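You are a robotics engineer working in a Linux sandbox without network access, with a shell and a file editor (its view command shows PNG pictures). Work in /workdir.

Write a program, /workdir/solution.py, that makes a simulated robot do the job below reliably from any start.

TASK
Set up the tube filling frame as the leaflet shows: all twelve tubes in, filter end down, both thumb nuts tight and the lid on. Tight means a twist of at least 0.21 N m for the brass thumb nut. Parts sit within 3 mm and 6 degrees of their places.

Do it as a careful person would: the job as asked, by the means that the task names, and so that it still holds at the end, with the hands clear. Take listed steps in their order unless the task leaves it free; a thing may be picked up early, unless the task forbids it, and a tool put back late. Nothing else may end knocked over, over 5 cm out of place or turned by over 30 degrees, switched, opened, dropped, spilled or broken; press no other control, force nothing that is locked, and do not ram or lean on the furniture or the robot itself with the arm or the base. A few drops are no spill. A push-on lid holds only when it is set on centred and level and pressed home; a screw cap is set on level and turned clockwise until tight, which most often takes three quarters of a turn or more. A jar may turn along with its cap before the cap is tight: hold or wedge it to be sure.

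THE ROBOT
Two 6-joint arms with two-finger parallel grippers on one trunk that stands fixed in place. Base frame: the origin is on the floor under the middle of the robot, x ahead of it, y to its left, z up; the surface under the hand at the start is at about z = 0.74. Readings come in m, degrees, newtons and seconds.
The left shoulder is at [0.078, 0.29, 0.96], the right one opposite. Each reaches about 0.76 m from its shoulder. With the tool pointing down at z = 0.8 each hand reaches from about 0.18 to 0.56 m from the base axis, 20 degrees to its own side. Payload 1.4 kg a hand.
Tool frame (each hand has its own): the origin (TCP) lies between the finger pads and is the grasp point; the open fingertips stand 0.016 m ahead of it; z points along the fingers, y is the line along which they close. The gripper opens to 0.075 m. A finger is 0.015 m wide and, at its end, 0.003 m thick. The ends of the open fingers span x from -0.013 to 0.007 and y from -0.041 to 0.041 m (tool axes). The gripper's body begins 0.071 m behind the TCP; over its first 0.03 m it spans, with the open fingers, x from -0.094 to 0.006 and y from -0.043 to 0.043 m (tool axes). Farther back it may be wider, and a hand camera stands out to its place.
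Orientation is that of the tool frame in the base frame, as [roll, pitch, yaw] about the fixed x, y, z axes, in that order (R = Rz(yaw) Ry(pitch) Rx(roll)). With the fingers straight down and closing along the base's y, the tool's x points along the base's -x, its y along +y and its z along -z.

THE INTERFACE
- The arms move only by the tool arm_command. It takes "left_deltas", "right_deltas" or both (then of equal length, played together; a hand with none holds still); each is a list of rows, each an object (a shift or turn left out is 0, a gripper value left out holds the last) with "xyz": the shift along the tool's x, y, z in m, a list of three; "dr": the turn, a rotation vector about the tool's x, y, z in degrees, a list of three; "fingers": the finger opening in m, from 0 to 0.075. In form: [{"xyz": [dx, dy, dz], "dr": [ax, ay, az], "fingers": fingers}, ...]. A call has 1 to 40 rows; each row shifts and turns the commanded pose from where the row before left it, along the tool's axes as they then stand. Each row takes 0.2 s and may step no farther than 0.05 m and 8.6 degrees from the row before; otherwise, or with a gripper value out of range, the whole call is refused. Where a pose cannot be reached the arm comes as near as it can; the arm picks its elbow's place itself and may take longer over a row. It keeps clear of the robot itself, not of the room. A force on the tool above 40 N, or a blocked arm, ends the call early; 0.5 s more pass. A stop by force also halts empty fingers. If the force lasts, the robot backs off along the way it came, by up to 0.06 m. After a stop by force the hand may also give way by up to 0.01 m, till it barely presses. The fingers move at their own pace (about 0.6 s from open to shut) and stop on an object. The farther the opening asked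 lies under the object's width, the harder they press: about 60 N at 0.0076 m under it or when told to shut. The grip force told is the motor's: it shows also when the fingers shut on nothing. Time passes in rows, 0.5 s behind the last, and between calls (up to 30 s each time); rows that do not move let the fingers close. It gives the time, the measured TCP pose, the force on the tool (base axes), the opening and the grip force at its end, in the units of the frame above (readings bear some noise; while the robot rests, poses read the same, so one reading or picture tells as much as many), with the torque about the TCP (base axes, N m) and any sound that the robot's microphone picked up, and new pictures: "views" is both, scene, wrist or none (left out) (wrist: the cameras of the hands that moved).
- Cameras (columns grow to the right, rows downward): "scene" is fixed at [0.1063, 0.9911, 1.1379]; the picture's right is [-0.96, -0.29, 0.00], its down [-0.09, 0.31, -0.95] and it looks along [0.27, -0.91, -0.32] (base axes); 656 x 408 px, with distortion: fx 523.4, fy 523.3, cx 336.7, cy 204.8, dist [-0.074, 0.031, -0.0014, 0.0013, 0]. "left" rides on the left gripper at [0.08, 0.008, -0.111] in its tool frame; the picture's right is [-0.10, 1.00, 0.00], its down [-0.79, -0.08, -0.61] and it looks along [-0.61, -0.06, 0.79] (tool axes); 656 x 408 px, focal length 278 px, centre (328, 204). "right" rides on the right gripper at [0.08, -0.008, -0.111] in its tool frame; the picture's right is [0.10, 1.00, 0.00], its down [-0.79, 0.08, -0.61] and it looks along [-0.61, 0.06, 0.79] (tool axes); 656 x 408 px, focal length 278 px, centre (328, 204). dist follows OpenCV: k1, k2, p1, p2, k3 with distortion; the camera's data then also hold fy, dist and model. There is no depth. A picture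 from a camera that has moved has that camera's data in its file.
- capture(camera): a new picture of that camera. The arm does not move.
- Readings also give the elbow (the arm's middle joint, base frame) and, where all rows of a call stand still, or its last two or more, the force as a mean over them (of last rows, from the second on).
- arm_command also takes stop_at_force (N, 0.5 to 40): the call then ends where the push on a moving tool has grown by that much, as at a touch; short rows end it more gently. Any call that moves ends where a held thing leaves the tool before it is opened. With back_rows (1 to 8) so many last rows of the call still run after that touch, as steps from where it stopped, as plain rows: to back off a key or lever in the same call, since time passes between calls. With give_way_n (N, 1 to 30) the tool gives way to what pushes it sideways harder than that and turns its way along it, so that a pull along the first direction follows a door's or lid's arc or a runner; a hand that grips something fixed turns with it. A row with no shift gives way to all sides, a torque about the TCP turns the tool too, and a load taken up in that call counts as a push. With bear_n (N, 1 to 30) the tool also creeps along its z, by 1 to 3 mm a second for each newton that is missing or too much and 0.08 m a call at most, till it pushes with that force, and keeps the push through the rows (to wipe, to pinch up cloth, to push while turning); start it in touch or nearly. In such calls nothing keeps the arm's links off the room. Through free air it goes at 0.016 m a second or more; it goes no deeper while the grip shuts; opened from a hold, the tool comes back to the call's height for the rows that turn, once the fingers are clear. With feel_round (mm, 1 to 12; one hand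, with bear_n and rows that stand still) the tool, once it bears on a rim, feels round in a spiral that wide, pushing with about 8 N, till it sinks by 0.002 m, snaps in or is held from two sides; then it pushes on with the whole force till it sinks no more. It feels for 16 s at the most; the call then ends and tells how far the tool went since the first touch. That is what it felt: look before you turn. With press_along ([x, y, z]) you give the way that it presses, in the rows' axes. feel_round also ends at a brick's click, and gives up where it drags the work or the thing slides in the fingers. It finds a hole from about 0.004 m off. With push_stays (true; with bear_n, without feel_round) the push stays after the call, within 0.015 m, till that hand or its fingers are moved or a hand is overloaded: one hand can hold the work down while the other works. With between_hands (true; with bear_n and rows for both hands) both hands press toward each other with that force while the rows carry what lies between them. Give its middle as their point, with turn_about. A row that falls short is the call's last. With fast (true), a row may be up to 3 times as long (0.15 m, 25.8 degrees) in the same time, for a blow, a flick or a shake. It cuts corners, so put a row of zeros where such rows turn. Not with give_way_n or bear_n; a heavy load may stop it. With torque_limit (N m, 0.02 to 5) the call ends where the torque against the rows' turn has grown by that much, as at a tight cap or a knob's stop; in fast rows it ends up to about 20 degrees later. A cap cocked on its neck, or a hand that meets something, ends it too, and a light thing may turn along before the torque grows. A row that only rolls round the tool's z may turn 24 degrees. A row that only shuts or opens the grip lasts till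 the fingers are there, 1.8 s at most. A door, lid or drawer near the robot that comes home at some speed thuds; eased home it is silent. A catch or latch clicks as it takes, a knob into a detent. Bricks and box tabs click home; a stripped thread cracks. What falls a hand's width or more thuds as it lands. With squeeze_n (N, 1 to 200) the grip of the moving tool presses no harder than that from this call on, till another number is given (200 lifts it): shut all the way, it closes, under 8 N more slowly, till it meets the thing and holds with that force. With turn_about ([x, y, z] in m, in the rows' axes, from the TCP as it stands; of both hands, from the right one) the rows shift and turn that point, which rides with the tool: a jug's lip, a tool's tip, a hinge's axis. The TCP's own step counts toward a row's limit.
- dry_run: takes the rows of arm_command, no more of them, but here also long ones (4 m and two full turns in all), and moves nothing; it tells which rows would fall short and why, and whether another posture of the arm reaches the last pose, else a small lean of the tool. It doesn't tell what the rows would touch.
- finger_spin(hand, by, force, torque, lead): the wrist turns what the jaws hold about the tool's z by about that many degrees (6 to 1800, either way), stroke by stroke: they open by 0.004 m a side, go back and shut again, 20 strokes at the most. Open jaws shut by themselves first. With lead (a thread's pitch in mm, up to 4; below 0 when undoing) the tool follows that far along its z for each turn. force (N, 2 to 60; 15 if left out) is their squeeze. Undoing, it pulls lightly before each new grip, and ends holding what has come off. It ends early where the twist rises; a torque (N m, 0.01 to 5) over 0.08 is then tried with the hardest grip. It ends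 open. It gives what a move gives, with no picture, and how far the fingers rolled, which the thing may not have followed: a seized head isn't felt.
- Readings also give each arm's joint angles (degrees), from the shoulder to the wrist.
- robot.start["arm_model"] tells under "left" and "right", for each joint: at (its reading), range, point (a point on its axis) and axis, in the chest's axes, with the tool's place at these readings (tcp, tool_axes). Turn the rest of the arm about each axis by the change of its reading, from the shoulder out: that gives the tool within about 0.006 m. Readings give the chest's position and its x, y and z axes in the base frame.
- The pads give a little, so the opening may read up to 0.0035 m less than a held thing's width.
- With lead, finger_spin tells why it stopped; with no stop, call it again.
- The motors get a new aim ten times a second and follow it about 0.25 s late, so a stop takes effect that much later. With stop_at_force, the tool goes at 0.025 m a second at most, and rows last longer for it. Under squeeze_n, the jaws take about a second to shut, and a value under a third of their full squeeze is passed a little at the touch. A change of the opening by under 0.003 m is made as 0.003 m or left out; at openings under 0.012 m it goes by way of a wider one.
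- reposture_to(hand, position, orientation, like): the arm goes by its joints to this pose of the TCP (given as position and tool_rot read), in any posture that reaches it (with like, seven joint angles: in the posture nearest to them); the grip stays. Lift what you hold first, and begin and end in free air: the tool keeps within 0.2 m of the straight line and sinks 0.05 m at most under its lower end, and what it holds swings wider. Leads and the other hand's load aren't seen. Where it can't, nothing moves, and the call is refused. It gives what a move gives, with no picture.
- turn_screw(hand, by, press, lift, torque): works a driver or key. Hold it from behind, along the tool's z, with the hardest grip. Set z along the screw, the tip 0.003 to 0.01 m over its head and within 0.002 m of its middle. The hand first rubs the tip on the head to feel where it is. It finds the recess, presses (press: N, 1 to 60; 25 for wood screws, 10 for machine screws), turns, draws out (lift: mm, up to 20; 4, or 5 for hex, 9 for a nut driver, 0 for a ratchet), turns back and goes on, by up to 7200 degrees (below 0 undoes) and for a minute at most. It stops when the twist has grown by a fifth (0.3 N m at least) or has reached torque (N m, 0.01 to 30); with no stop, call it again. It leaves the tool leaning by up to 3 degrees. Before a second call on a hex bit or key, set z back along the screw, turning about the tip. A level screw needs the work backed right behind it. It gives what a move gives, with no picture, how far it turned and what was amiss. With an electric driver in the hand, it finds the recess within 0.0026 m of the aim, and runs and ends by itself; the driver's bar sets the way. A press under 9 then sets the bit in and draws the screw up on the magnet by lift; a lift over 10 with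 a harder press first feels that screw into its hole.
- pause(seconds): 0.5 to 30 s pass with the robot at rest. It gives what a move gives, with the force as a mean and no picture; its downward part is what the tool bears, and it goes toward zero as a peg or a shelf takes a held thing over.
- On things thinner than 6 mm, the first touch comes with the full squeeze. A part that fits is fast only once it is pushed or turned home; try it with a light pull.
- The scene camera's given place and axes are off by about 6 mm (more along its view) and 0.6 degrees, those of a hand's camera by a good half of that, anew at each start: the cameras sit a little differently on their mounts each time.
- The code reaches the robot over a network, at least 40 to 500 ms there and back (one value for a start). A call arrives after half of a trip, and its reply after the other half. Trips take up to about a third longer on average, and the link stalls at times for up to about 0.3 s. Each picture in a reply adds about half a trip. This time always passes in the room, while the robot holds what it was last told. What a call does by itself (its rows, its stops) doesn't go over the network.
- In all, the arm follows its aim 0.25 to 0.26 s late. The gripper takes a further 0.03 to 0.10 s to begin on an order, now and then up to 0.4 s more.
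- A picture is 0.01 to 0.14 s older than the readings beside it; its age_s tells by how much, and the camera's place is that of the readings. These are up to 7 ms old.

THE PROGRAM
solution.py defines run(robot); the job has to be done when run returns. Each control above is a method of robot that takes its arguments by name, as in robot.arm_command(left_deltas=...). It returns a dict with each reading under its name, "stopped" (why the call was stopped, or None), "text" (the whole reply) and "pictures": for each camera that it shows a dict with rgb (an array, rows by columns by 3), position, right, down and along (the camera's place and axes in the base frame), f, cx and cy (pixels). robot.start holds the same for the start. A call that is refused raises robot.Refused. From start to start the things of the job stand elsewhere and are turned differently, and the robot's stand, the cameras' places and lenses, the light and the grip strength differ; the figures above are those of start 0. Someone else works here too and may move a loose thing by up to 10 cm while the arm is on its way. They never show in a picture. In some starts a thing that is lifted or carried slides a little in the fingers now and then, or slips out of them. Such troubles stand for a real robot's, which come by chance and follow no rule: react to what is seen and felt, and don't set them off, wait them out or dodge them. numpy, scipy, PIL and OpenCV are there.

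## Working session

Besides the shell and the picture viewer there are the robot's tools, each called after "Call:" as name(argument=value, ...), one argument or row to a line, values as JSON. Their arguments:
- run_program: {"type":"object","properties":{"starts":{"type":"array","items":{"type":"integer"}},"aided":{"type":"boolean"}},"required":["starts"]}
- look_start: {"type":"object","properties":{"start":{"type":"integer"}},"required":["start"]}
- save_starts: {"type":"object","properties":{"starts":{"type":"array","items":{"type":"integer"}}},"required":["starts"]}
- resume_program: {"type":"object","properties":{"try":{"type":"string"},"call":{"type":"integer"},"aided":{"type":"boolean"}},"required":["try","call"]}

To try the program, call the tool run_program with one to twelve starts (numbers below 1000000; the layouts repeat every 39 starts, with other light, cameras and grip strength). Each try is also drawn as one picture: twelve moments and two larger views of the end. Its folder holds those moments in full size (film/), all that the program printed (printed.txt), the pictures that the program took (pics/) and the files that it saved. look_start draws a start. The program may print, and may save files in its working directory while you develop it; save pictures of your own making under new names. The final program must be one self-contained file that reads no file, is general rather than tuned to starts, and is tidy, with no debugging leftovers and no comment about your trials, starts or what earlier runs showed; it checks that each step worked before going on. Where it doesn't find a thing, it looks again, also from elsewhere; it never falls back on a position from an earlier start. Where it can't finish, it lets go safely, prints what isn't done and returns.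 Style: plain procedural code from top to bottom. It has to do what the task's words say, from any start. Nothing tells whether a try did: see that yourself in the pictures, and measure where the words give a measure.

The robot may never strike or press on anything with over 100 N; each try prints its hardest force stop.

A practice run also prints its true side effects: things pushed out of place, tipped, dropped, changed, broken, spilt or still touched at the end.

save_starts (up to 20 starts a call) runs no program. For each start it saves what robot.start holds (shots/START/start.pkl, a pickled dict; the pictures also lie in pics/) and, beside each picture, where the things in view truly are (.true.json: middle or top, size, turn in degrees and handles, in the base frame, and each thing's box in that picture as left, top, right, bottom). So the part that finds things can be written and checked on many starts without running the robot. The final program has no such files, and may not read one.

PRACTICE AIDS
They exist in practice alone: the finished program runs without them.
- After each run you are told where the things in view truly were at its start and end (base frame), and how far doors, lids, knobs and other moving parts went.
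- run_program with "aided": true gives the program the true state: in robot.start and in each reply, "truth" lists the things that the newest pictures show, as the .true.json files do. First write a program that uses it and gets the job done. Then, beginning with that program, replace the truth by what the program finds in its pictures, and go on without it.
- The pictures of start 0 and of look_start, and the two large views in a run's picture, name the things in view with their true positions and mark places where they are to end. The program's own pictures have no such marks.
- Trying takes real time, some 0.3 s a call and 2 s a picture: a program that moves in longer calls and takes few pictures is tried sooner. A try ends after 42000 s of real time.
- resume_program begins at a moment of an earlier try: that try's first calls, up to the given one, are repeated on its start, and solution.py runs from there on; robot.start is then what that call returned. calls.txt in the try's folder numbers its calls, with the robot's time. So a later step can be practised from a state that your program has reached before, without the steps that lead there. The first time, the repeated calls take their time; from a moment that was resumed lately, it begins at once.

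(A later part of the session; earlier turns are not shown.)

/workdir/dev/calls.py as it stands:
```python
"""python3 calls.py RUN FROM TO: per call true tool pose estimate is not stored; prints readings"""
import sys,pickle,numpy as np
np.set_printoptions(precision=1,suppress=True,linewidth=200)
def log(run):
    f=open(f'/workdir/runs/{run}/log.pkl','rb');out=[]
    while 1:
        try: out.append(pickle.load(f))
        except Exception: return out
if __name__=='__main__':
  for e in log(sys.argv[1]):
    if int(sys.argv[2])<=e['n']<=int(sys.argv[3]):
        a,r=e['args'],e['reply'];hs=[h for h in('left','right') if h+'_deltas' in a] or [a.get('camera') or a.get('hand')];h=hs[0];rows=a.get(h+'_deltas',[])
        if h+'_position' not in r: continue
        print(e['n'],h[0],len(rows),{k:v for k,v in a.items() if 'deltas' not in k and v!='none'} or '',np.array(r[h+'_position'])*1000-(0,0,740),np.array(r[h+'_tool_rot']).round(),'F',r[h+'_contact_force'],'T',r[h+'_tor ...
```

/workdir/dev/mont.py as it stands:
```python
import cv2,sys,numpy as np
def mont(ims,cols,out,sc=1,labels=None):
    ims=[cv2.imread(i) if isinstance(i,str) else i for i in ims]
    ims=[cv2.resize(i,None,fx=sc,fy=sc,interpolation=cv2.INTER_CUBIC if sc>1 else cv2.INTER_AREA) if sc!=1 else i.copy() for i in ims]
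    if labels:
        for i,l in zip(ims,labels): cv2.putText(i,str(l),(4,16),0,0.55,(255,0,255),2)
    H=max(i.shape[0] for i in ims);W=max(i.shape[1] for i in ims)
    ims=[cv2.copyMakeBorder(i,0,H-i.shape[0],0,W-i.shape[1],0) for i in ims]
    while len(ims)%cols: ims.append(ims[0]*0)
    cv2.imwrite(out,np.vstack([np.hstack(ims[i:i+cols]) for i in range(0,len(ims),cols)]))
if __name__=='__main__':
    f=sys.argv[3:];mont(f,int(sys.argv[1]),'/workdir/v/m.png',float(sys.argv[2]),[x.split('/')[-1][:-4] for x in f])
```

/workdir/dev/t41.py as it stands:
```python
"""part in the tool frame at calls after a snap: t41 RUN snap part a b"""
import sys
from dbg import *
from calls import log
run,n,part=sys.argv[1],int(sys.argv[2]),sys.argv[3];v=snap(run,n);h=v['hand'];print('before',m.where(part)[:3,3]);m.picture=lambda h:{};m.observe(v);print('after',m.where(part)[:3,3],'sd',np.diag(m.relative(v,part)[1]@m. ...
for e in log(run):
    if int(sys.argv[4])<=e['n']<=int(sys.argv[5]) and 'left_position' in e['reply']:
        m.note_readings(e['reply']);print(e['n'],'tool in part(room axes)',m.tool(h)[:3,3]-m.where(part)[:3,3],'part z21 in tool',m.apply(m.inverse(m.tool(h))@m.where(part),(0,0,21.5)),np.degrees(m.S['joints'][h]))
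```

```bash
cd /workdir/runs; for r in 224 226; do grep -E "PINCH|RESULT|  (at|shut|lift|moved|down|LOST) |RAISE|!" 039_start$r/trace.txt | cut -c1-130; done; grep -E "pick|RAISE|see" 039_start224/trace.txt | tail -6; cd ../dev; python3 calls.py 039_start224 70 74
```

```text
c32 p21 t120  PINCH 682 -40 7 20 20 8 [1.8 1.8]
c40 p24 t137    at r -7.1 z 19.5 tilt 70 open 25.3 grip 0.0 [-5.5, -2.1, 3.6]
c41 p25 t140    shut r -5.1 z 22.4 tilt 70 open 12.8 grip 16.9 [1.7, -0.3, 3.4]
c42 p25 t142    lift r -6.7 z 27.1 tilt 70 open 11.9 grip 18.6 [4.7, 2.6, -3.9]
c43 p26 t145    moved r 30.5 z 25.4 tilt 69 open 11.9 grip 18.7 [-8.4, -3.1, 4.0]
c44 p26 t148    down r 34.9 z 24.9 tilt 70 open 11.9 grip 18.5 [-6.8, -3.4, 5.2]
c47 p27 t155  RESULT True
c47 p27 t155  PINCH 723 40 7 20 20 8 [1.6 1.6]
c54 p31 t165    at r -6.5 z 22.9 tilt 70 open 25.7 grip 0.1 [-7.5, -2.9, 3.8]
c55 p32 t169    shut r -5.6 z 23.5 tilt 70 open 12.3 grip 16.5 [-5.1, -0.7, 3.0]
c56 p32 t172    lift r -7.5 z 27.1 tilt 69 open 11.7 grip 22.6 [-0.6, -0.6, -2.0]
c57 p33 t175    moved r -47.8 z 27.7 tilt 69 open 11.7 grip 22.0 [5.9, 2.4, -4.8]
c58 p33 t177    down r -46.8 z 25.7 tilt 69 open 11.7 grip 22.4 [-5.2, -2.1, 3.3]
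c62 p35 t184  RESULT False
c31 p20 t116  PINCH 682 -40 7 20 20 8 [ 1.8 22.2]
c40 p23 t135    at r -6.7 z 20.2 tilt 70 open 26.1 grip 0.1 [-5.8, 1.5, 3.9]
c41 p24 t138    shut r -6.0 z 21.1 tilt 70 open 12.5 grip 16.8 [-3.8, 1.9, 4.4]
c42 p24 t141    lift r -7.0 z 25.8 tilt 69 open 11.8 grip 17.6 [4.6, -2.3, -4.9]
c43 p25 t144    moved r 31.0 z 25.5 tilt 68 open 11.8 grip 17.5 [-8.4, 3.1, 2.9]
c44 p25 t146    down r 34.5 z 24.6 tilt 70 open 11.8 grip 17.2 [-7.8, 2.3, 4.1]
c47 p26 t155  RESULT True
c47 p26 t155  PINCH 718 40 7 20 20 8 [ 1.9 22.2]
c55 p29 t168    at r -5.8 z 22.0 tilt 70 open 25.9 grip 0.0 [2.5, -2.1, -0.8]
c56 p30 t172    shut r -6.0 z 21.5 tilt 70 open 12.4 grip 17.1 [-0.7, -0.4, -0.4]
c57 p30 t174    lift r -7.0 z 24.7 tilt 69 open 11.9 grip 19.1 [5.5, -2.0, -4.6]
c58 p31 t178    moved r -48.0 z 25.5 tilt 68 open 11.9 grip 18.6 [6.6, -1.4, -5.5]
c59 p31 t180    down r -45.7 z 25.0 tilt 69 open 11.9 grip 18.0 [-2.0, 1.5, 3.0]
c62 p32 t188  RESULT True
c62 p32 t188  PINCH 676 -40 6 20 20 3 [ 1.9 22.2]
c70 p35 t200    at r -5.7 z 20.7 tilt 70 open 25.9 grip 0.0 [-0.7, -0.1, 2.6]
c71 p36 t204    shut r -5.8 z 20.6 tilt 70 open 13.0 grip 14.5 [-0.6, 0.3, 2.2]
c72 p36 t206    lift r -4.8 z 24.0 tilt 70 open 12.2 grip 16.0 [4.4, -1.2, -3.6]
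c73 p37 t209    moved r 33.6 z 24.3 tilt 70 open 11.8 grip 17.6 [-8.3, 2.6, 4.0]
c74 p37 t211    down r 34.5 z 24.0 tilt 70 open 11.8 grip 17.4 [-7.5, 1.8, 5.1]
c77 p38 t218  RESULT True
c77 p38 t218  PINCH 714 40 6 20 200 8 [ 2.2 22.2]
c85 p41 t231    at r -5.0 z 20.5 tilt 69 open 25.9 grip 0.1 [-7.5, 3.0, 3.0]
c86 p42 t234    shut r -3.4 z 24.4 tilt 70 open 11.4 grip 49.7 [0.1, -0.5, 2.8]
c87 p42 t237    lift r -6.0 z 26.5 tilt 70 open 11.4 grip 49.9 [6.1, -2.1, -3.8]
c88 p43 t240    moved r -45.2 z 26.4 tilt 69 open 11.4 grip 49.9 [6.4, -1.6, -3.8]
c89 p43 t242    down r -45.0 z 24.3 tilt 69 open 11.4 grip 49.4 [-2.9, 1.6, 4.2]
c92 p44 t250  RESULT True
c92 p44 t250  PINCH 672 40 8 20 20 8 [ 2.2 22.2]
c100 p47 t263    at r -8.8 z 18.1 tilt 69 open 26.4 grip 0.1 [0.1, -1.1, 1.9]
c101 p48 t266    shut r -8.0 z 20.5 tilt 70 open 12.5 grip 17.1 [0.0, -2.0, 3.2]
c102 p48 t268    lift r -8.5 z 24.8 tilt 69 open 11.9 grip 16.7 [4.3, -0.9, -5.3]
c103 p48 t270    ! stopped in row 3 (right hand): the held thing left the tool; the commanded pose is now the measured one
c103 p48 t270    LOST r -18.1 z 21.8 tilt 68 open 0.0 grip 38.6 [-0.8, 0.4, 0.5]
c106 p49 t278  RESULT True
c54 p31 t165   see l 1 bad:  
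c61 p35 t181   see l 0 bad: nut1 
c62 p35 t184  pick left nut 2 (<4,6,30>,<4,6,30>)
c64 p36 t192    see l 4 bad: s2 
c69 p37 t205    see l 5 bad:   held nut 2 ok [492.2  83.3  94.5]
c70 p38 t213   see l 1 bad:   held nut 2 ok [715.6 475.6  87.6]
70 l 36 {'views': 'wrist'} [704.3 488.1 112.8] [ 178.   54. -169.] F [1.2, -0.6, 0.8] T [0.0, 0.08, -0.04] o27.1 16.6 
71 l 11  [715.6 493.   50.6] [ 177.   57. -169.] F [-8.6, -2.0, 5.8] T [-0.04, 0.06, 0.02] o27.1 17.0 
72 l 9  [716.6 492.   48.6] [ 177.   58. -169.] F [-5.6, -2.0, 6.1] T [0.05, -0.12, 0.02] o27.1 16.4 
73 l 9  [713.5 491.6  46.4] [ 177.   57. -169.] F [-3.1, 0.0, 8.9] T [0.05, -0.17, -0.03] o27.1 16.7 
74 l 8  [711.8 490.3  44.5] [ 177.   56. -169.] F [-3.9, -2.3, 12.2] T [0.04, -0.2, 0.04] o27.1 16.5 
```

```bash
cd /workdir/runs; python3 - <<'E'
import sys;sys.path.insert(0,'/workdir/dev')
import cv2
from mont import mont
ims=[]
for r,n in (('224',31),('224',32),('224',33),('224',35),('226',29),('226',30),('226',31),('226',47),('226',48)):
    im=cv2.imread(f'039_start{r}/snap/{n:03d}.png')[40:260,200:460];im=cv2.resize(im,None,fx=1.7,fy=1.7,interpolation=cv2.INTER_CUBIC);cv2.putText(im,f'{r} {n}',(4,20),0,.7,(0,255,255),2);ims.append(im)
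mont(ims,3,'/workdir/v/m.png')
E
```

```text
(no output)
```

View /workdir/v/m.png

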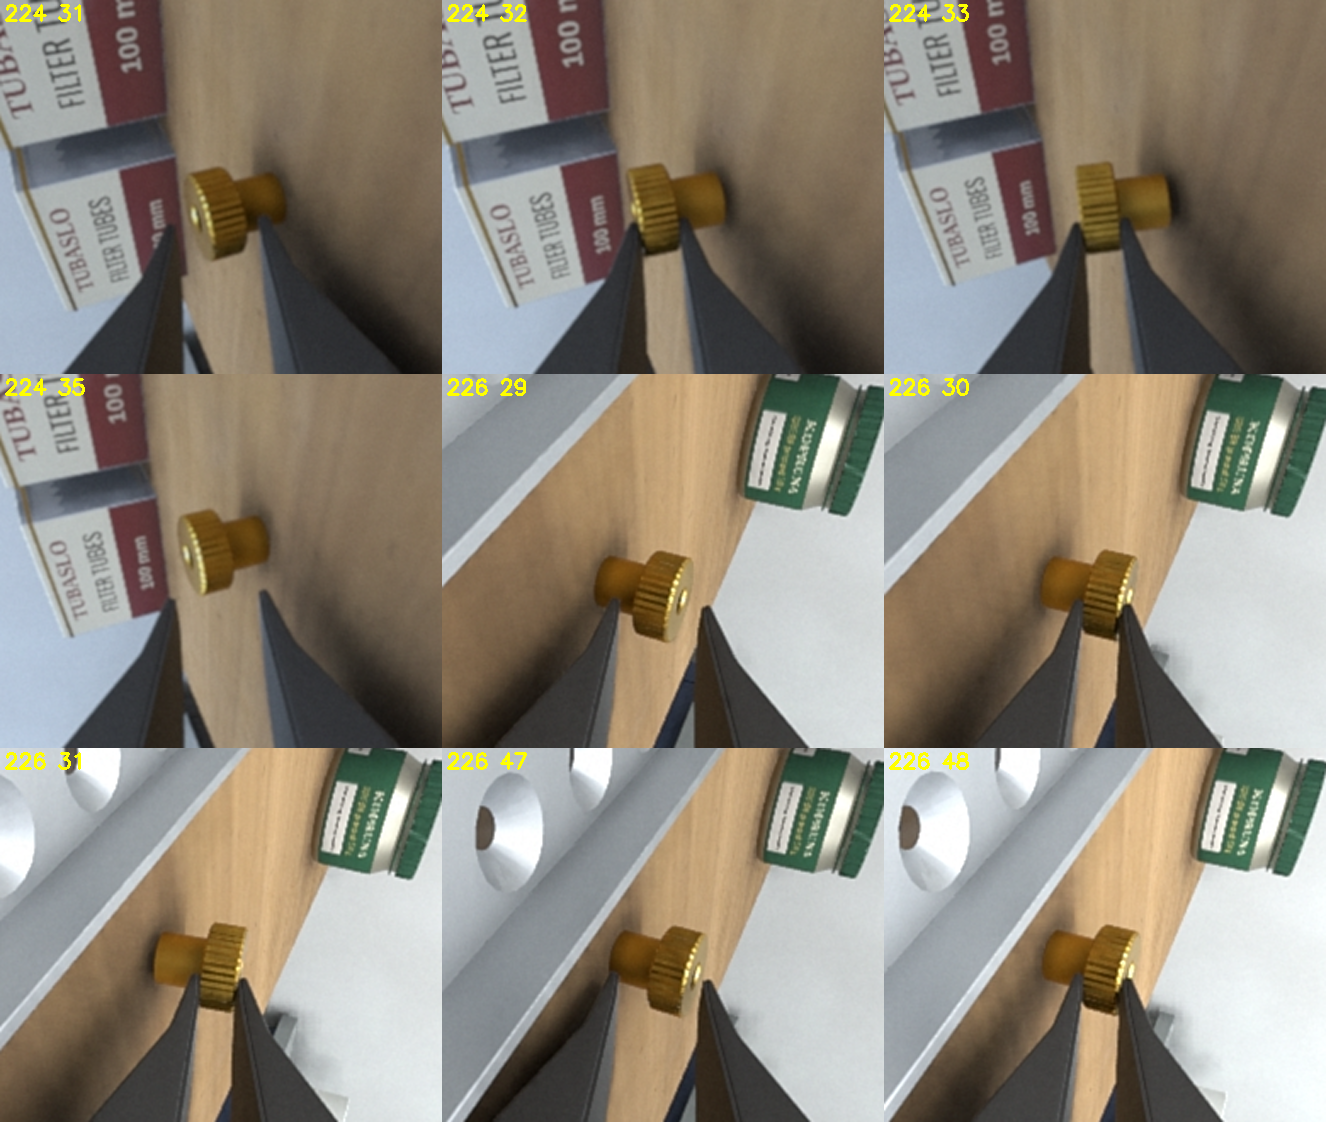

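```bash
cd /workdir/dev; tail -8 ../runs/039_start221/trace.txt | cut -c1-140; python3 calls.py 039_start221 18 24; cat t42.py | head -30; python3 t41.py 039_start221 $(ls ../runs/039_start221/snap/*.png | tail -1 | sed 's/.*\/0*//;s/.png//') "nut 1" 20 24; python3 t42.py nut 03 | cut -c1-200 | tail -32
```

```text
c17 p16 t66  pick right nut 1 (<5,-5,30>,<5,-5,30>)
c18 p17 t82    see r 5 bad:  
c18 p17 t82   locate nut 1
c19 p18 t85     see r 7 bad: block rack t10 t11 t12 t2 t3 t4 t6 t7 t8 t9 
c22 p18 t93   grip right nut 1
c23 p18 t96    = None open 27.2 grip 16.6 F [-2.7, -1.7, 2.4] T [0.0, 0.05, -0.05]
c24 p18 t98     ! stopped in row 5 (right hand): the held thing left the tool; the commanded pose is now the measured one
c24 p18 t98   RAISE stopped in row 5 (right hand): the held thing left the tool; the comma
18 r 19 {'views': 'wrist'} [506.8 -30.  123.5] [ 179.   54. -166.] F [-3.0, -2.9, 1.3] T [-0.06, 0.09, 0.08] o46.1 0.0 
19 r 9 {'views': 'wrist'} [463.7 -14.5 104.6] [ 177.   36. -139.] F [-1.2, -0.1, 1.3] T [0.01, -0.03, -0.03] o8.2 0.0 
20 r 9  [506.1 -31.  121.8] [ 179.   54. -166.] F [2.2, 0.7, -1.2] T [-0.07, 0.05, 0.07] o46.1 0.0 
21 r 11  [506.6 -32.   41. ] [ 179.   54. -167.] F [-0.1, 0.3, 2.3] T [0.03, 0.05, -0.02] o46.1 0.0 
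22 r 7  [506.9 -31.2  25.1] [ 179.   54. -167.] F [-2.9, -1.8, 2.5] T [-0.04, 0.06, 0.01] o46.1 0.1 
23 r 6 {'squeeze_n': 20} [508.5 -30.1  26.9] [ 178.   54. -167.] F [-2.7, -1.7, 2.4] T [0.0, 0.05, -0.05] o27.2 16.6 
24 r 5  [507.2 -30.7  40.1] [ 179.   54. -167.] F [0.3, -0.1, -1.0] T [0.0, 0.01, -0.02] o12.8 0.0 stopped in row 5 (right hand): the held 
"""where each gripped part sat in the tool frame (first picture after the lift)"""
import sys,re,glob
from dbg import *
for tr in sorted(sum((glob.glob(f'/workdir/runs/{r}*/trace.txt') for r in sys.argv[2:]),[])):
    run=tr.split('/')[-2];L=open(tr).read().split('\n');out=[]
    for i,l in enumerate(L):
        if re.search(r'thread \w+ '+sys.argv[1],l):
            name=' '.join(l.split()[5:7]) if sys.argv[1] in('nut','tube','sleeve') else sys.argv[1]
            loadstate(run,f'snap/{int(l.split()[1][1:])+3:03d}.pkl')
            if m.S['parent'].get(name) in m.SIDE and 'hold' in m.S: out.append(str(m.to_step(m.S['pose'][name]@m.S['hold'][name])*np.r_[[57.3]*3,1,1,1]))
    print(run,*out)
before [521.9 -31.5   0. ]
after [523.6 -33.7  -0.2] sd [0.3 0.2 0.3]
20 tool in part(room axes) [ -8.8  -0.7 125.4] part z21 in tool [80.8 -0.9 66. ] [ 35.2  30.6 108.5 -11.   16.5  13.2]
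21 tool in part(room axes) [-7.6 -1.9 44.8] part z21 in tool [14.9  0.4 19.5] [ 35.2  42.6 111.8 -26.8  16.7  13.3]
22 tool in part(room axes) [-7.1 -1.2 28.9] part z21 in tool [ 2.1 -0.3 10.1] [ 35.1  45.4 111.5 -29.2  16.5  13.2]
23 tool in part(room axes) [-5.5 -0.1 30.7] part z21 in tool [ 4.6 -1.1  9.6] [ 35.1  45.4 111.3 -29.5  16.4  13.2]
24 tool in part(room axes) [-6.9 -0.7 43.8] part z21 in tool [14.7 -0.9 18.2] [ 35.1  42.9 111.6 -27.   16.3  13.1]
034_start23
035_start198
035_start202
035_start205
035_start211
036_start198 [-0.18 -0.32  0.83 -0.88  0.3  -1.31] [ 0.11 -0.61  0.52 -4.06  0.43 -1.44]
036_start199
036_start209 [-0.05 -0.49 -0.4   0.81  0.47  0.06] [-0.22 -0.5   0.22  2.76 -0.03  0.87]
036_start211 [ 0.15 -0.23 -0.15  2.38 -0.18 -1.41] [ 0.22 -0.2  -0.14  0.9  -0.1  -0.48]
036_start215 [ 0.37 -0.03  0.07 -2.33 -0.22  1.68]
036_start224
036_start226
036_start231
037_start199 [ 0.22  0.11 -0.46  2.91  0.19  1.48] [0.53 0.56 0.01 2.23 0.79 2.29]
037_start207 [ 0.27 -0.47 -0.06 -0.08 -0.53 -1.05] [-0.01  0.34 -0.36  0.75 -0.56 -1.16]
037_start215 [ 0.06  0.46 -0.29 -2.96 -0.37 -1.77]
037_start217 [-0.3  -0.15 -0.05 -1.65  0.32 -2.25] [-0.5   0.64 -0.05  0.1   0.1  -1.03]
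037_start220 [ 0.   -0.21 -0.45 -0.79  0.18 -0.74] [ 0.19  1.03 -0.11  0.77 -0.25 -2.99]
037_start221 [-0.03 -0.14 -0.25 -3.88  0.33 -1.65] [-0.15  0.05 -0.21  1.61  0.48  0.83]
037_start224 [ 0.33 -0.71 -0.21 -3.09  0.25 -0.99] [ 0.07  0.21 -0.24  1.66 -0.18 -0.62]
037_start226 [-0.04 -0.21  0.23 -0.93  0.09 -1.47] [ 0.37  0.09 -0.1  -0.76  0.32 -0.49]
037_start228 [-0.12 -0.38 -0.13 -2.37  0.01 -2.15] [-0.08 -0.04  0.06  0.03 -0.25 -0.97]
037_start230 [-0.06 -0.22  0.01  1.78  0.18  0.13] [-0.16 -0.12  0.29  0.67  0.04 -1.52]
037_start231 [-0.12 -0.67  0.18 -1.58  0.13 -2.18] [ 0.41 -0.2  -0.12 -0.3   0.28  0.21]
037_start232
038_start221
038_start224
038_start226
038_start230
039_start221
039_start224
039_start226
```

```bash
cd /workdir; ls; wc -l src/*.py
```

```text
chk.py
dev
pics
runs
shots
solution.py
src
start0
tab.py
truth.py
v
   335 src/a_core.py
   494 src/b_see.py
   220 src/c_space.py
   202 src/d_move.py
   372 src/e_plan.py
   164 src/f_watch.py
   338 src/g_job.py
   108 src/h_end.py
  2233 total
```

```bash
cd /workdir; cat src/g_job.py
```

```text
# ---------------------------------------------------------------- handling

SQUEEZE = {"base": 200, "pad": 200, "block": 200, "tray": 200, "tube": 22, "sleeve": 20, "nut": 20, "lid": 20}


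def make_room(hand, poses):
    """Park the other hand if it is near these poses."""
    angles = true_joints(hand, np.vstack([shift(0, 0, 60) @ np.array(poses), poses]))
    if arm_gap(hand, np.vstack([line(angles_now(hand), angles[0]), angles])).min() < 50:
        park(OTHER[hand])


def approach(hand, name, offset, opening):
    """Go over a pose given on a part, and look. Gives whether the part is still as it was thought to be."""
    expected, root = where(name), S["parent"][name] or name
    make_room(hand, [expected @ offset])
    view = observe(travel(hand, above(hand, expected @ offset, opening), opening, look=True))
    if not view["shown"] & {name, root}:
        locate(root)
        make_room(hand, [expected @ offset])
        travel(hand, above(hand, expected @ offset, opening), opening)
    points = part_points(name)
    return length(apply(where(name), points) - apply(expected, points)).max() < 8


def come_down(hand, goal, within=1.2, heights=(12,)):
    travel(hand, shift(0, 0, heights[0]) @ goal)
    for height, lower in zip(heights, heights[1:] + (0,)):
        settle(hand, shift(0, 0, height) @ goal, within=within)
        slide(hand, shift(0, 0, lower) @ goal, 6, rest=2)
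    for _ in range(2):
        miss = (goal - tool(hand))[:3, 3]
        if miss[2] < -1.2 or length(miss[:2]) > 2 * within:
            creep(hand, (0, 0, 0), miss * (0.6, 0.6, 1 if miss[2] < 0 else 0.5))


def grip(hand, name, firmly=False):
    """Shut the fingers, and check by their opening that the part is between them."""
    set_fingers(hand, 0, 6, squeeze_n=200 if firmly else SQUEEZE[kind(name)])
    if not -4.5 < S["opening"][hand] - WIDTH[kind(name)] < 3 + 12 * abs(tool(hand)[2, 1]):
        gap = S["opening"][hand]
        set_fingers(hand, OPENING[kind(name)], 4)
        raise RuntimeError(f"the fingers met {gap:.0f} mm instead of the {kind(name)}")


def pick(hand, name, grasp):
    """Take a part and lift it clear. Gives whether it was still there to be taken."""
    taking, holding = grasp
    if not approach(hand, name, taking, OPENING[kind(name)]):
        return False
    come_down(hand, where(name) @ taking, heights=(30, 8) if kind(name) in ("tube", "sleeve") else (14,))
    grip(hand, name)
    held = inverse(holding) @ taking @ inverse(tool(hand)) @ where(name)
    held[1, 3] -= (held @ holding)[1, 3]
    lean = abs(np.arcsin(taking[2, 1])) / DEG
    set_pose(name, hand, tool(hand) @ held, spread((1 + lean / 4, 1, 1 + lean / 4), (1, 0.7, 1 + lean / 4)), tool(hand))
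    S["hold"][name] = holding
    slide(hand, shift(0, 0, 30 if kind(name) == "tube" else 15) @ tool(hand), 8, afresh=MASS[kind(name)] > 0.1)
    check_hold(hand, name, travel(hand, above(hand, tool(hand), S["opening"][hand]), look=True))
    return True


def check_hold(hand, name, view):
    """Check by the opening and by a picture that a part is in the hand; in doubt, the other hand has a look."""
    if S["opening"][hand] < WIDTH[kind(name)] - 5:
        raise RuntimeError(f"the {kind(name)} has slipped out")
    if name not in observe(view)["shown"] | view["hidden"] and name not in look_at_part(name)["shown"]:
        S["doubted"].add(name)
        raise RuntimeError(f"the {kind(name)} doesn't sit in the hand as it should")
    return view


def let_go(hand, name, parent, pose, deviations):
    """Open the fingers, draw back, and look whether the part is at this pose."""
    set_fingers(hand, OPENING[kind(name)] - 3 * (kind(name) == "tube"), 4)
    set_pose(name, parent, pose, deviations)
    S["doubted"].discard(name)
    view = observe(travel(hand, above(hand, tool(hand), S["opening"][hand]), look=True))
    for _ in range(2):
        if name not in view["shown"]:
            view = look_at_part(name)
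    if name not in view["shown"]:
        forget(name)
        raise RuntimeError(f"the {kind(name)} isn't where it was let go")


def put_on_table(hand, name, onward, keep_clear=None):
    """Set a held part down. One that hangs askew is set down as it was taken, which brings it level."""
    holds, as_meant = holds_on(name)
    costs = np.array([IMPOSSIBLE * (name in S["doubted"]), 1 if as_meant else 6])
    _, _, hold, spot = stage_plan(name, {hand: (holds, costs)}, onward, keep_clear)
    if spot is None:
        raise RuntimeError(f"no room to set the {kind(name)} down")
    make_room(hand, [spot @ holds[hold]])
    view = travel(hand, above(hand, spot @ holds[hold], S["opening"][hand]), look=True)
    if hold and not as_meant:
        set_pose(name, hand, tool(hand) @ inverse(holds[hold]), spread(3, 3))
    else:
        observe(view)
    come_down(hand, shift(0, 0, -1) @ spot @ inverse(S["pose"][name]), 1.5)
    pose = where(name)
    let_go(hand, name, None, flat(pose[0, 3], pose[1, 3], heading(pose)), on_table(2, 2))


def hole_points(name):
    """The points of a part that have to meet a post or a hole."""
    return np.array([(x, 0.0, 0.0) for x in (POSTS if name in LONG_PARTS + ("lid",) else (0,))])


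def seat_errors(name, seat):
    """How far a held part's hole points are from its seat: sideways and upward."""
    misses = apply(where(name), hole_points(name)) - apply(where(SEATS[kind(name)][0]) @ seat, hole_points(name))
    return length(misses[:, :2]).max(), misses[:, 2].max()


def line_up(hand, name, seat, height, nudge):
    """Bring a held part over its seat, by pictures of both hands."""
    for attempt in range(5):
        goal = shift(*nudge, height) @ where(SEATS[kind(name)][0]) @ seat @ inverse(S["pose"][name])
        if settle(hand, goal, S["pose"][name][:3, 3], 0.7, 0.5 if len(hole_points(name)) > 1 else 1.2) and attempt > 0:
            return
        if attempt < 4:
            check_hold(hand, name, picture(hand))
        if attempt == 0:
            watch_over(hand, name, seat)


def watch_over(hand, name, seat):
    """Look at a held part and its seat with the other hand, across the line of sight of the hand that holds it."""
    support, _, _, depth = SEATS[kind(name)]
    heights = (-75, -35, 0, 20) if name in LONG_PARTS else (-5, 5, 15, 25, 35)
    points = apply(where(support) @ seat, np.vstack([hole_points(name) + (0, 0, depth + z) for z in heights]))
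    across = points.mean(0) - (tool(hand) @ S["mount"][hand])[:3, 3]
    view = look_at(points, ("base", support, name), [OTHER[hand]], across)
    if not view["shown"] & {"base", support}:
        locate("base")
    return view


def thread(hand, name, seat):
    """Start a held part onto its posts or into its hole; where it stands on the edge, lift it and try beside."""
    depth = SEATS[kind(name)][3]
    push = min(depth + 1, 12 if name in LONG_PARTS else 9)
    lead = S["lead"].setdefault((hand, kind(name)), 0.4 * unit((where(name) - SHOULDER[hand])[:2, 3]))
    for attempt in range(12):
        nudge = 0.4 * np.sqrt(max(attempt - 2, 0)) * np.array([np.cos(2.4 * attempt), np.sin(2.4 * attempt)])
        line_up(hand, name, seat, depth + 3.5, nudge + lead)
        sink = seat_errors(name, seat)[1] - depth + push
        view = slide(hand, shift(0, 0, -sink) @ tool(hand), 2.5, rest=2, look=True)
        loosen(name, spread(1.5, 1.5), tool(hand))
        check_hold(hand, name, view)
        watch_over(hand, name, seat)
        sideways, height = seat_errors(name, seat)
        if sideways < 3.5 and height < depth - 0.55 * push:
            lead *= 0.9
            return
        lead[:] = np.clip(lead - 0.3 * (where(name) - where(SEATS[kind(name)][0]) @ seat)[:2, 3].clip(-2, 2), -1.5, 1.5)
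        slide(hand, shift(0, 0, depth + 6 - height) @ tool(hand), 4, afresh=True)
        loosen(name, spread(1, 1), tool(hand))
    raise RuntimeError(f"the {kind(name)} doesn't go onto its place")


def put_in_frame(hand, name):
    """Seat a held part. Gives False if this hold doesn't allow it."""
    support, _, _, depth = SEATS[kind(name)]
    holds, as_meant = holds_on(name)
    costs, drops = seat_costs(hand, name, seat_poses(name), holds[:1 + as_meant], obstacles())
    costs[:, 1:] += 1
    if (costs.min() >= IMPOSSIBLE or name in S["doubted"]) and name not in TUBES:
        return False
    place, _, spin = best(costs)
    seat, drop = free_seats(name)[place] @ symmetries(name)[spin], drops[best(costs)]

    def goal(height):
        return shift(0, 0, height) @ where(support) @ seat @ inverse(S["pose"][name])

    make_room(hand, [goal(0), goal(depth)])
    view = check_hold(hand, name, travel(hand, above(hand, goal(depth + 8), S["opening"][hand]), look=True))
    if not view["shown"] & {"base", support}:
        watch_over(hand, name, seat)
    travel(hand, goal(depth + 8))
    thread(hand, name, seat)
    press = 6 if name == "lid" else 1
    slide(hand, shift(0, 0, drop - press - seat_errors(name, seat)[1]) @ tool(hand), 5, stop_at_force=28)
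    let_go(hand, name, support, where(support) @ seat, spread(0.8 if kind(name) == "tube" else 0.3, (0.4, 0.4, 1.5)))
    return True


def tow(name, post, way, path):
    """Tow a flat part by a fingertip in its post hole, or the base by its post."""
    start, end = tow_ends(post, path)
    _, hand, hold = tow_hold(name, start, end, obstacles(family(name)))
    if hand is None:
        raise RuntimeError(f"no hand can tow the {kind(name)}")
    hold = inverse(where(name)) @ hold
    make_room(hand, [shift(*(end - start)) @ where(name) @ hold])
    if not approach(hand, name, shift(0, 0, 6) @ hold, OPENING["base"] * (name == "base")):
        return
    begin_at = where(name) @ hold
    if name == "base":
        come_down(hand, begin_at)
        grip(hand, name)
    else:
        come_down(hand, shift(*-way, 2) @ begin_at, 0.8, (5,))
        slide(hand, shift(*begin_at[:2, 3] - way - tool(hand)[:2, 3], -9) @ tool(hand), 3)
    try:
        haul(hand, end - start + 3 * way * (name != "base"), name == "base")
    finally:
        gone = (tool(hand) - begin_at)[:2, 3]
        pose = flat(*path[int(np.clip(gone @ way / TOW_STEP + 0.5, 0, len(path) - 1))])
        set_pose(name, None, shift(*start + gone - apply(pose, (post, 0, 0))[:2]) @ pose, on_table(8, 14))
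        if name == "base":
            set_fingers(hand, OPENING["base"], 4)
    if name != "base":
        slide(hand, shift(0, 0, 22) @ tool(hand), 6, afresh=True)
    if name not in observe(travel(hand, above(hand, tool(hand), S["opening"][hand]), look=True))["shown"]:
        locate(name)


def haul(hand, stretch, lifting):
    """Walk the hand over a level stretch, lifting the end of what it grips or else pressing its fingertip in."""
    start, distance, way = tool(hand), length(stretch), unit(stretch)
    bear(hand, np.array((0, 0, 6) if lifting else (*3 * way, -3)))
    if lifting and (tool(hand) - start)[2, 3] < 7:
        bear(hand, np.array((0, 0, 8.5)))
    marks = [-np.inf] * 3 + [0]
    while marks[-1] < distance - 5 and marks[-1] > marks[-4] + 8:
        goal = shift(*min(distance, marks[-1] + 25) * way, 3 if lifting else (tool(hand) - start)[2, 3]) @ start
        slide(hand, goal, 8, rest=0)
        marks.append((tool(hand) - start)[:2, 3] @ way)
    if lifting:
        slide(hand, shift(0, 0, (start - tool(hand))[2, 3]) @ tool(hand), 8, rest=0)
    bear(hand, np.zeros(3))


def draw_in(name):
    """Drag a nut in from beyond the usual grasps. The hand is rolled, which lifts its camera off the table."""
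    hand = min(SIDE, key=lambda each: length((where(name) - SHOULDER[each])[:2, 3]))
    away, centre = unit((where(name) - SHOULDER[hand])[:2, 3]), shift(*where(name)[:3, 3])
    yaw = np.arctan2(away[1], away[0]) / DEG - 10 * SIDE[hand]
    holds = np.array([pointing(0, 0, 24, yaw, tilt) @ turn(2, SIDE[hand] * roll * DEG) @ shift(1, 0, -9)
                      for tilt, roll in ((60, 30), (62, 38), (64, 45), (66, 50))])
    hold = holds[np.argmax(np.minimum(joint_room(hand, true_joints(hand, centre @ holds)), 0))]
    if pose_costs(hand, shift(*-np.outer(away, (25, 60))) @ centre @ hold, 38, obstacles()).max() >= IMPOSSIBLE:
        raise RuntimeError("the nut is out of reach")
    if not approach(hand, name, inverse(where(name)) @ shift(*-25 * away) @ centre @ hold, 38):
        return
    begin_at = shift(*where(name)[:3, 3]) @ hold
    come_down(hand, shift(*-25 * away) @ begin_at)
    slide(hand, begin_at, 4, rest=2)
    settle(hand, begin_at, within=1.5)
    grip(hand, name)
    begin_at = tool(hand)
    slide(hand, shift(*-35 * away, 1) @ begin_at, 5)
    set_fingers(hand, 38, 4)
    set_pose(name, None, shift(*(tool(hand) - begin_at)[:2, 3]) @ where(name), on_table(2, 3))
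    slide(hand, shift(*-25 * away, 3) @ tool(hand), 6)
    observe(travel(hand, above(hand, tool(hand), 38), look=True))


def tow_or_clear(name, moves, blockers):
    """Take the first step of a plan of tows: set aside what is in its way, else tow."""
    if not blockers:
        return tow(name, *moves[0])
    other = blockers[0]
    keep_clear = swept(name, moves, 60 if name == "base" else 25)
    onward = onward_costs(other) if name != "base" else {hand: GRASPS[kind(other)][2] for hand in SIDE}
    _, hand, grasp = relay_plan(other, onward, keep_clear)
    if hand is None:
        raise RuntimeError(f"the {kind(other)} can't be set aside")
    if pick(hand, other, grasp):
        put_on_table(hand, other, onward, keep_clear)


def station_base():
    """One step toward having the base where the hands can work on it. Gives whether it is there."""
    moves, blockers = tow_plan("base", station_costs, lambda pose, maps: 0)
    if moves:
        tow_or_clear("base", moves, blockers)
    return not moves


def advance(name):
    """One step toward having a part in the frame. Gives whether it is there."""
    hand = carrier(name)
    if hand:
        if not put_in_frame(hand, name):
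            put_on_table(hand, name, onward_costs(name))
        return seated(name)
    cost, hand, grasp = direct_plan(name)
    if cost >= IMPOSSIBLE:
        _, hand, grasp = relay_plan(name, onward_costs(name))
    if hand:
        pick(hand, name, grasp)
    elif name in LONG_PARTS:
        moves, blockers = fetch_plan(name)
        if not moves:
            raise RuntimeError(f"the {name} is out of reach")
        tow_or_clear(name, moves, blockers)
    elif name in NUTS:
        draw_in(name)
    else:
        raise RuntimeError(f"the {kind(name)} is out of reach")
    return False


def recover():
    """After a mishap: give up what has left the fingers, and bring both hands into free air."""
    for hand in SIDE:
        for name in children(hand):
            if S["opening"][hand] < WIDTH[kind(name)] - 5 or "left the tool" in (S["reply"]["stopped"] or ""):
                forget(name)
        if not children(hand) and 3 < S["opening"][hand] < 60 and S["reply"][hand + "_finger_force"] > 3:
            set_fingers(hand, S["opening"][hand] + 12, 4)
        travel(hand, above(hand, tool(hand), S["opening"][hand]))


def persist(step, *arguments):
    """Repeat a step till it tells that it is done, recovering from mishaps."""
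    mishaps, shaken = 0, False
    for _ in range(24):
        try:
            if shaken:
                shaken = recover()
            clear_doubts()
            if step(*arguments):
                return
        except RuntimeError as mishap:
            print("Trying again:", mishap)
            mishaps, shaken = mishaps + 1, True
            if mishaps > 4:
                raise
    raise RuntimeError("the work doesn't come to an end")


def next_tube():
    shoulder = SHOULDER[nearer_hand("rack")][:3, 3]
    return min((name for name in TUBES if not seated(name)), key=lambda name: length(where(name)[:3, 3] - shoulder))
```

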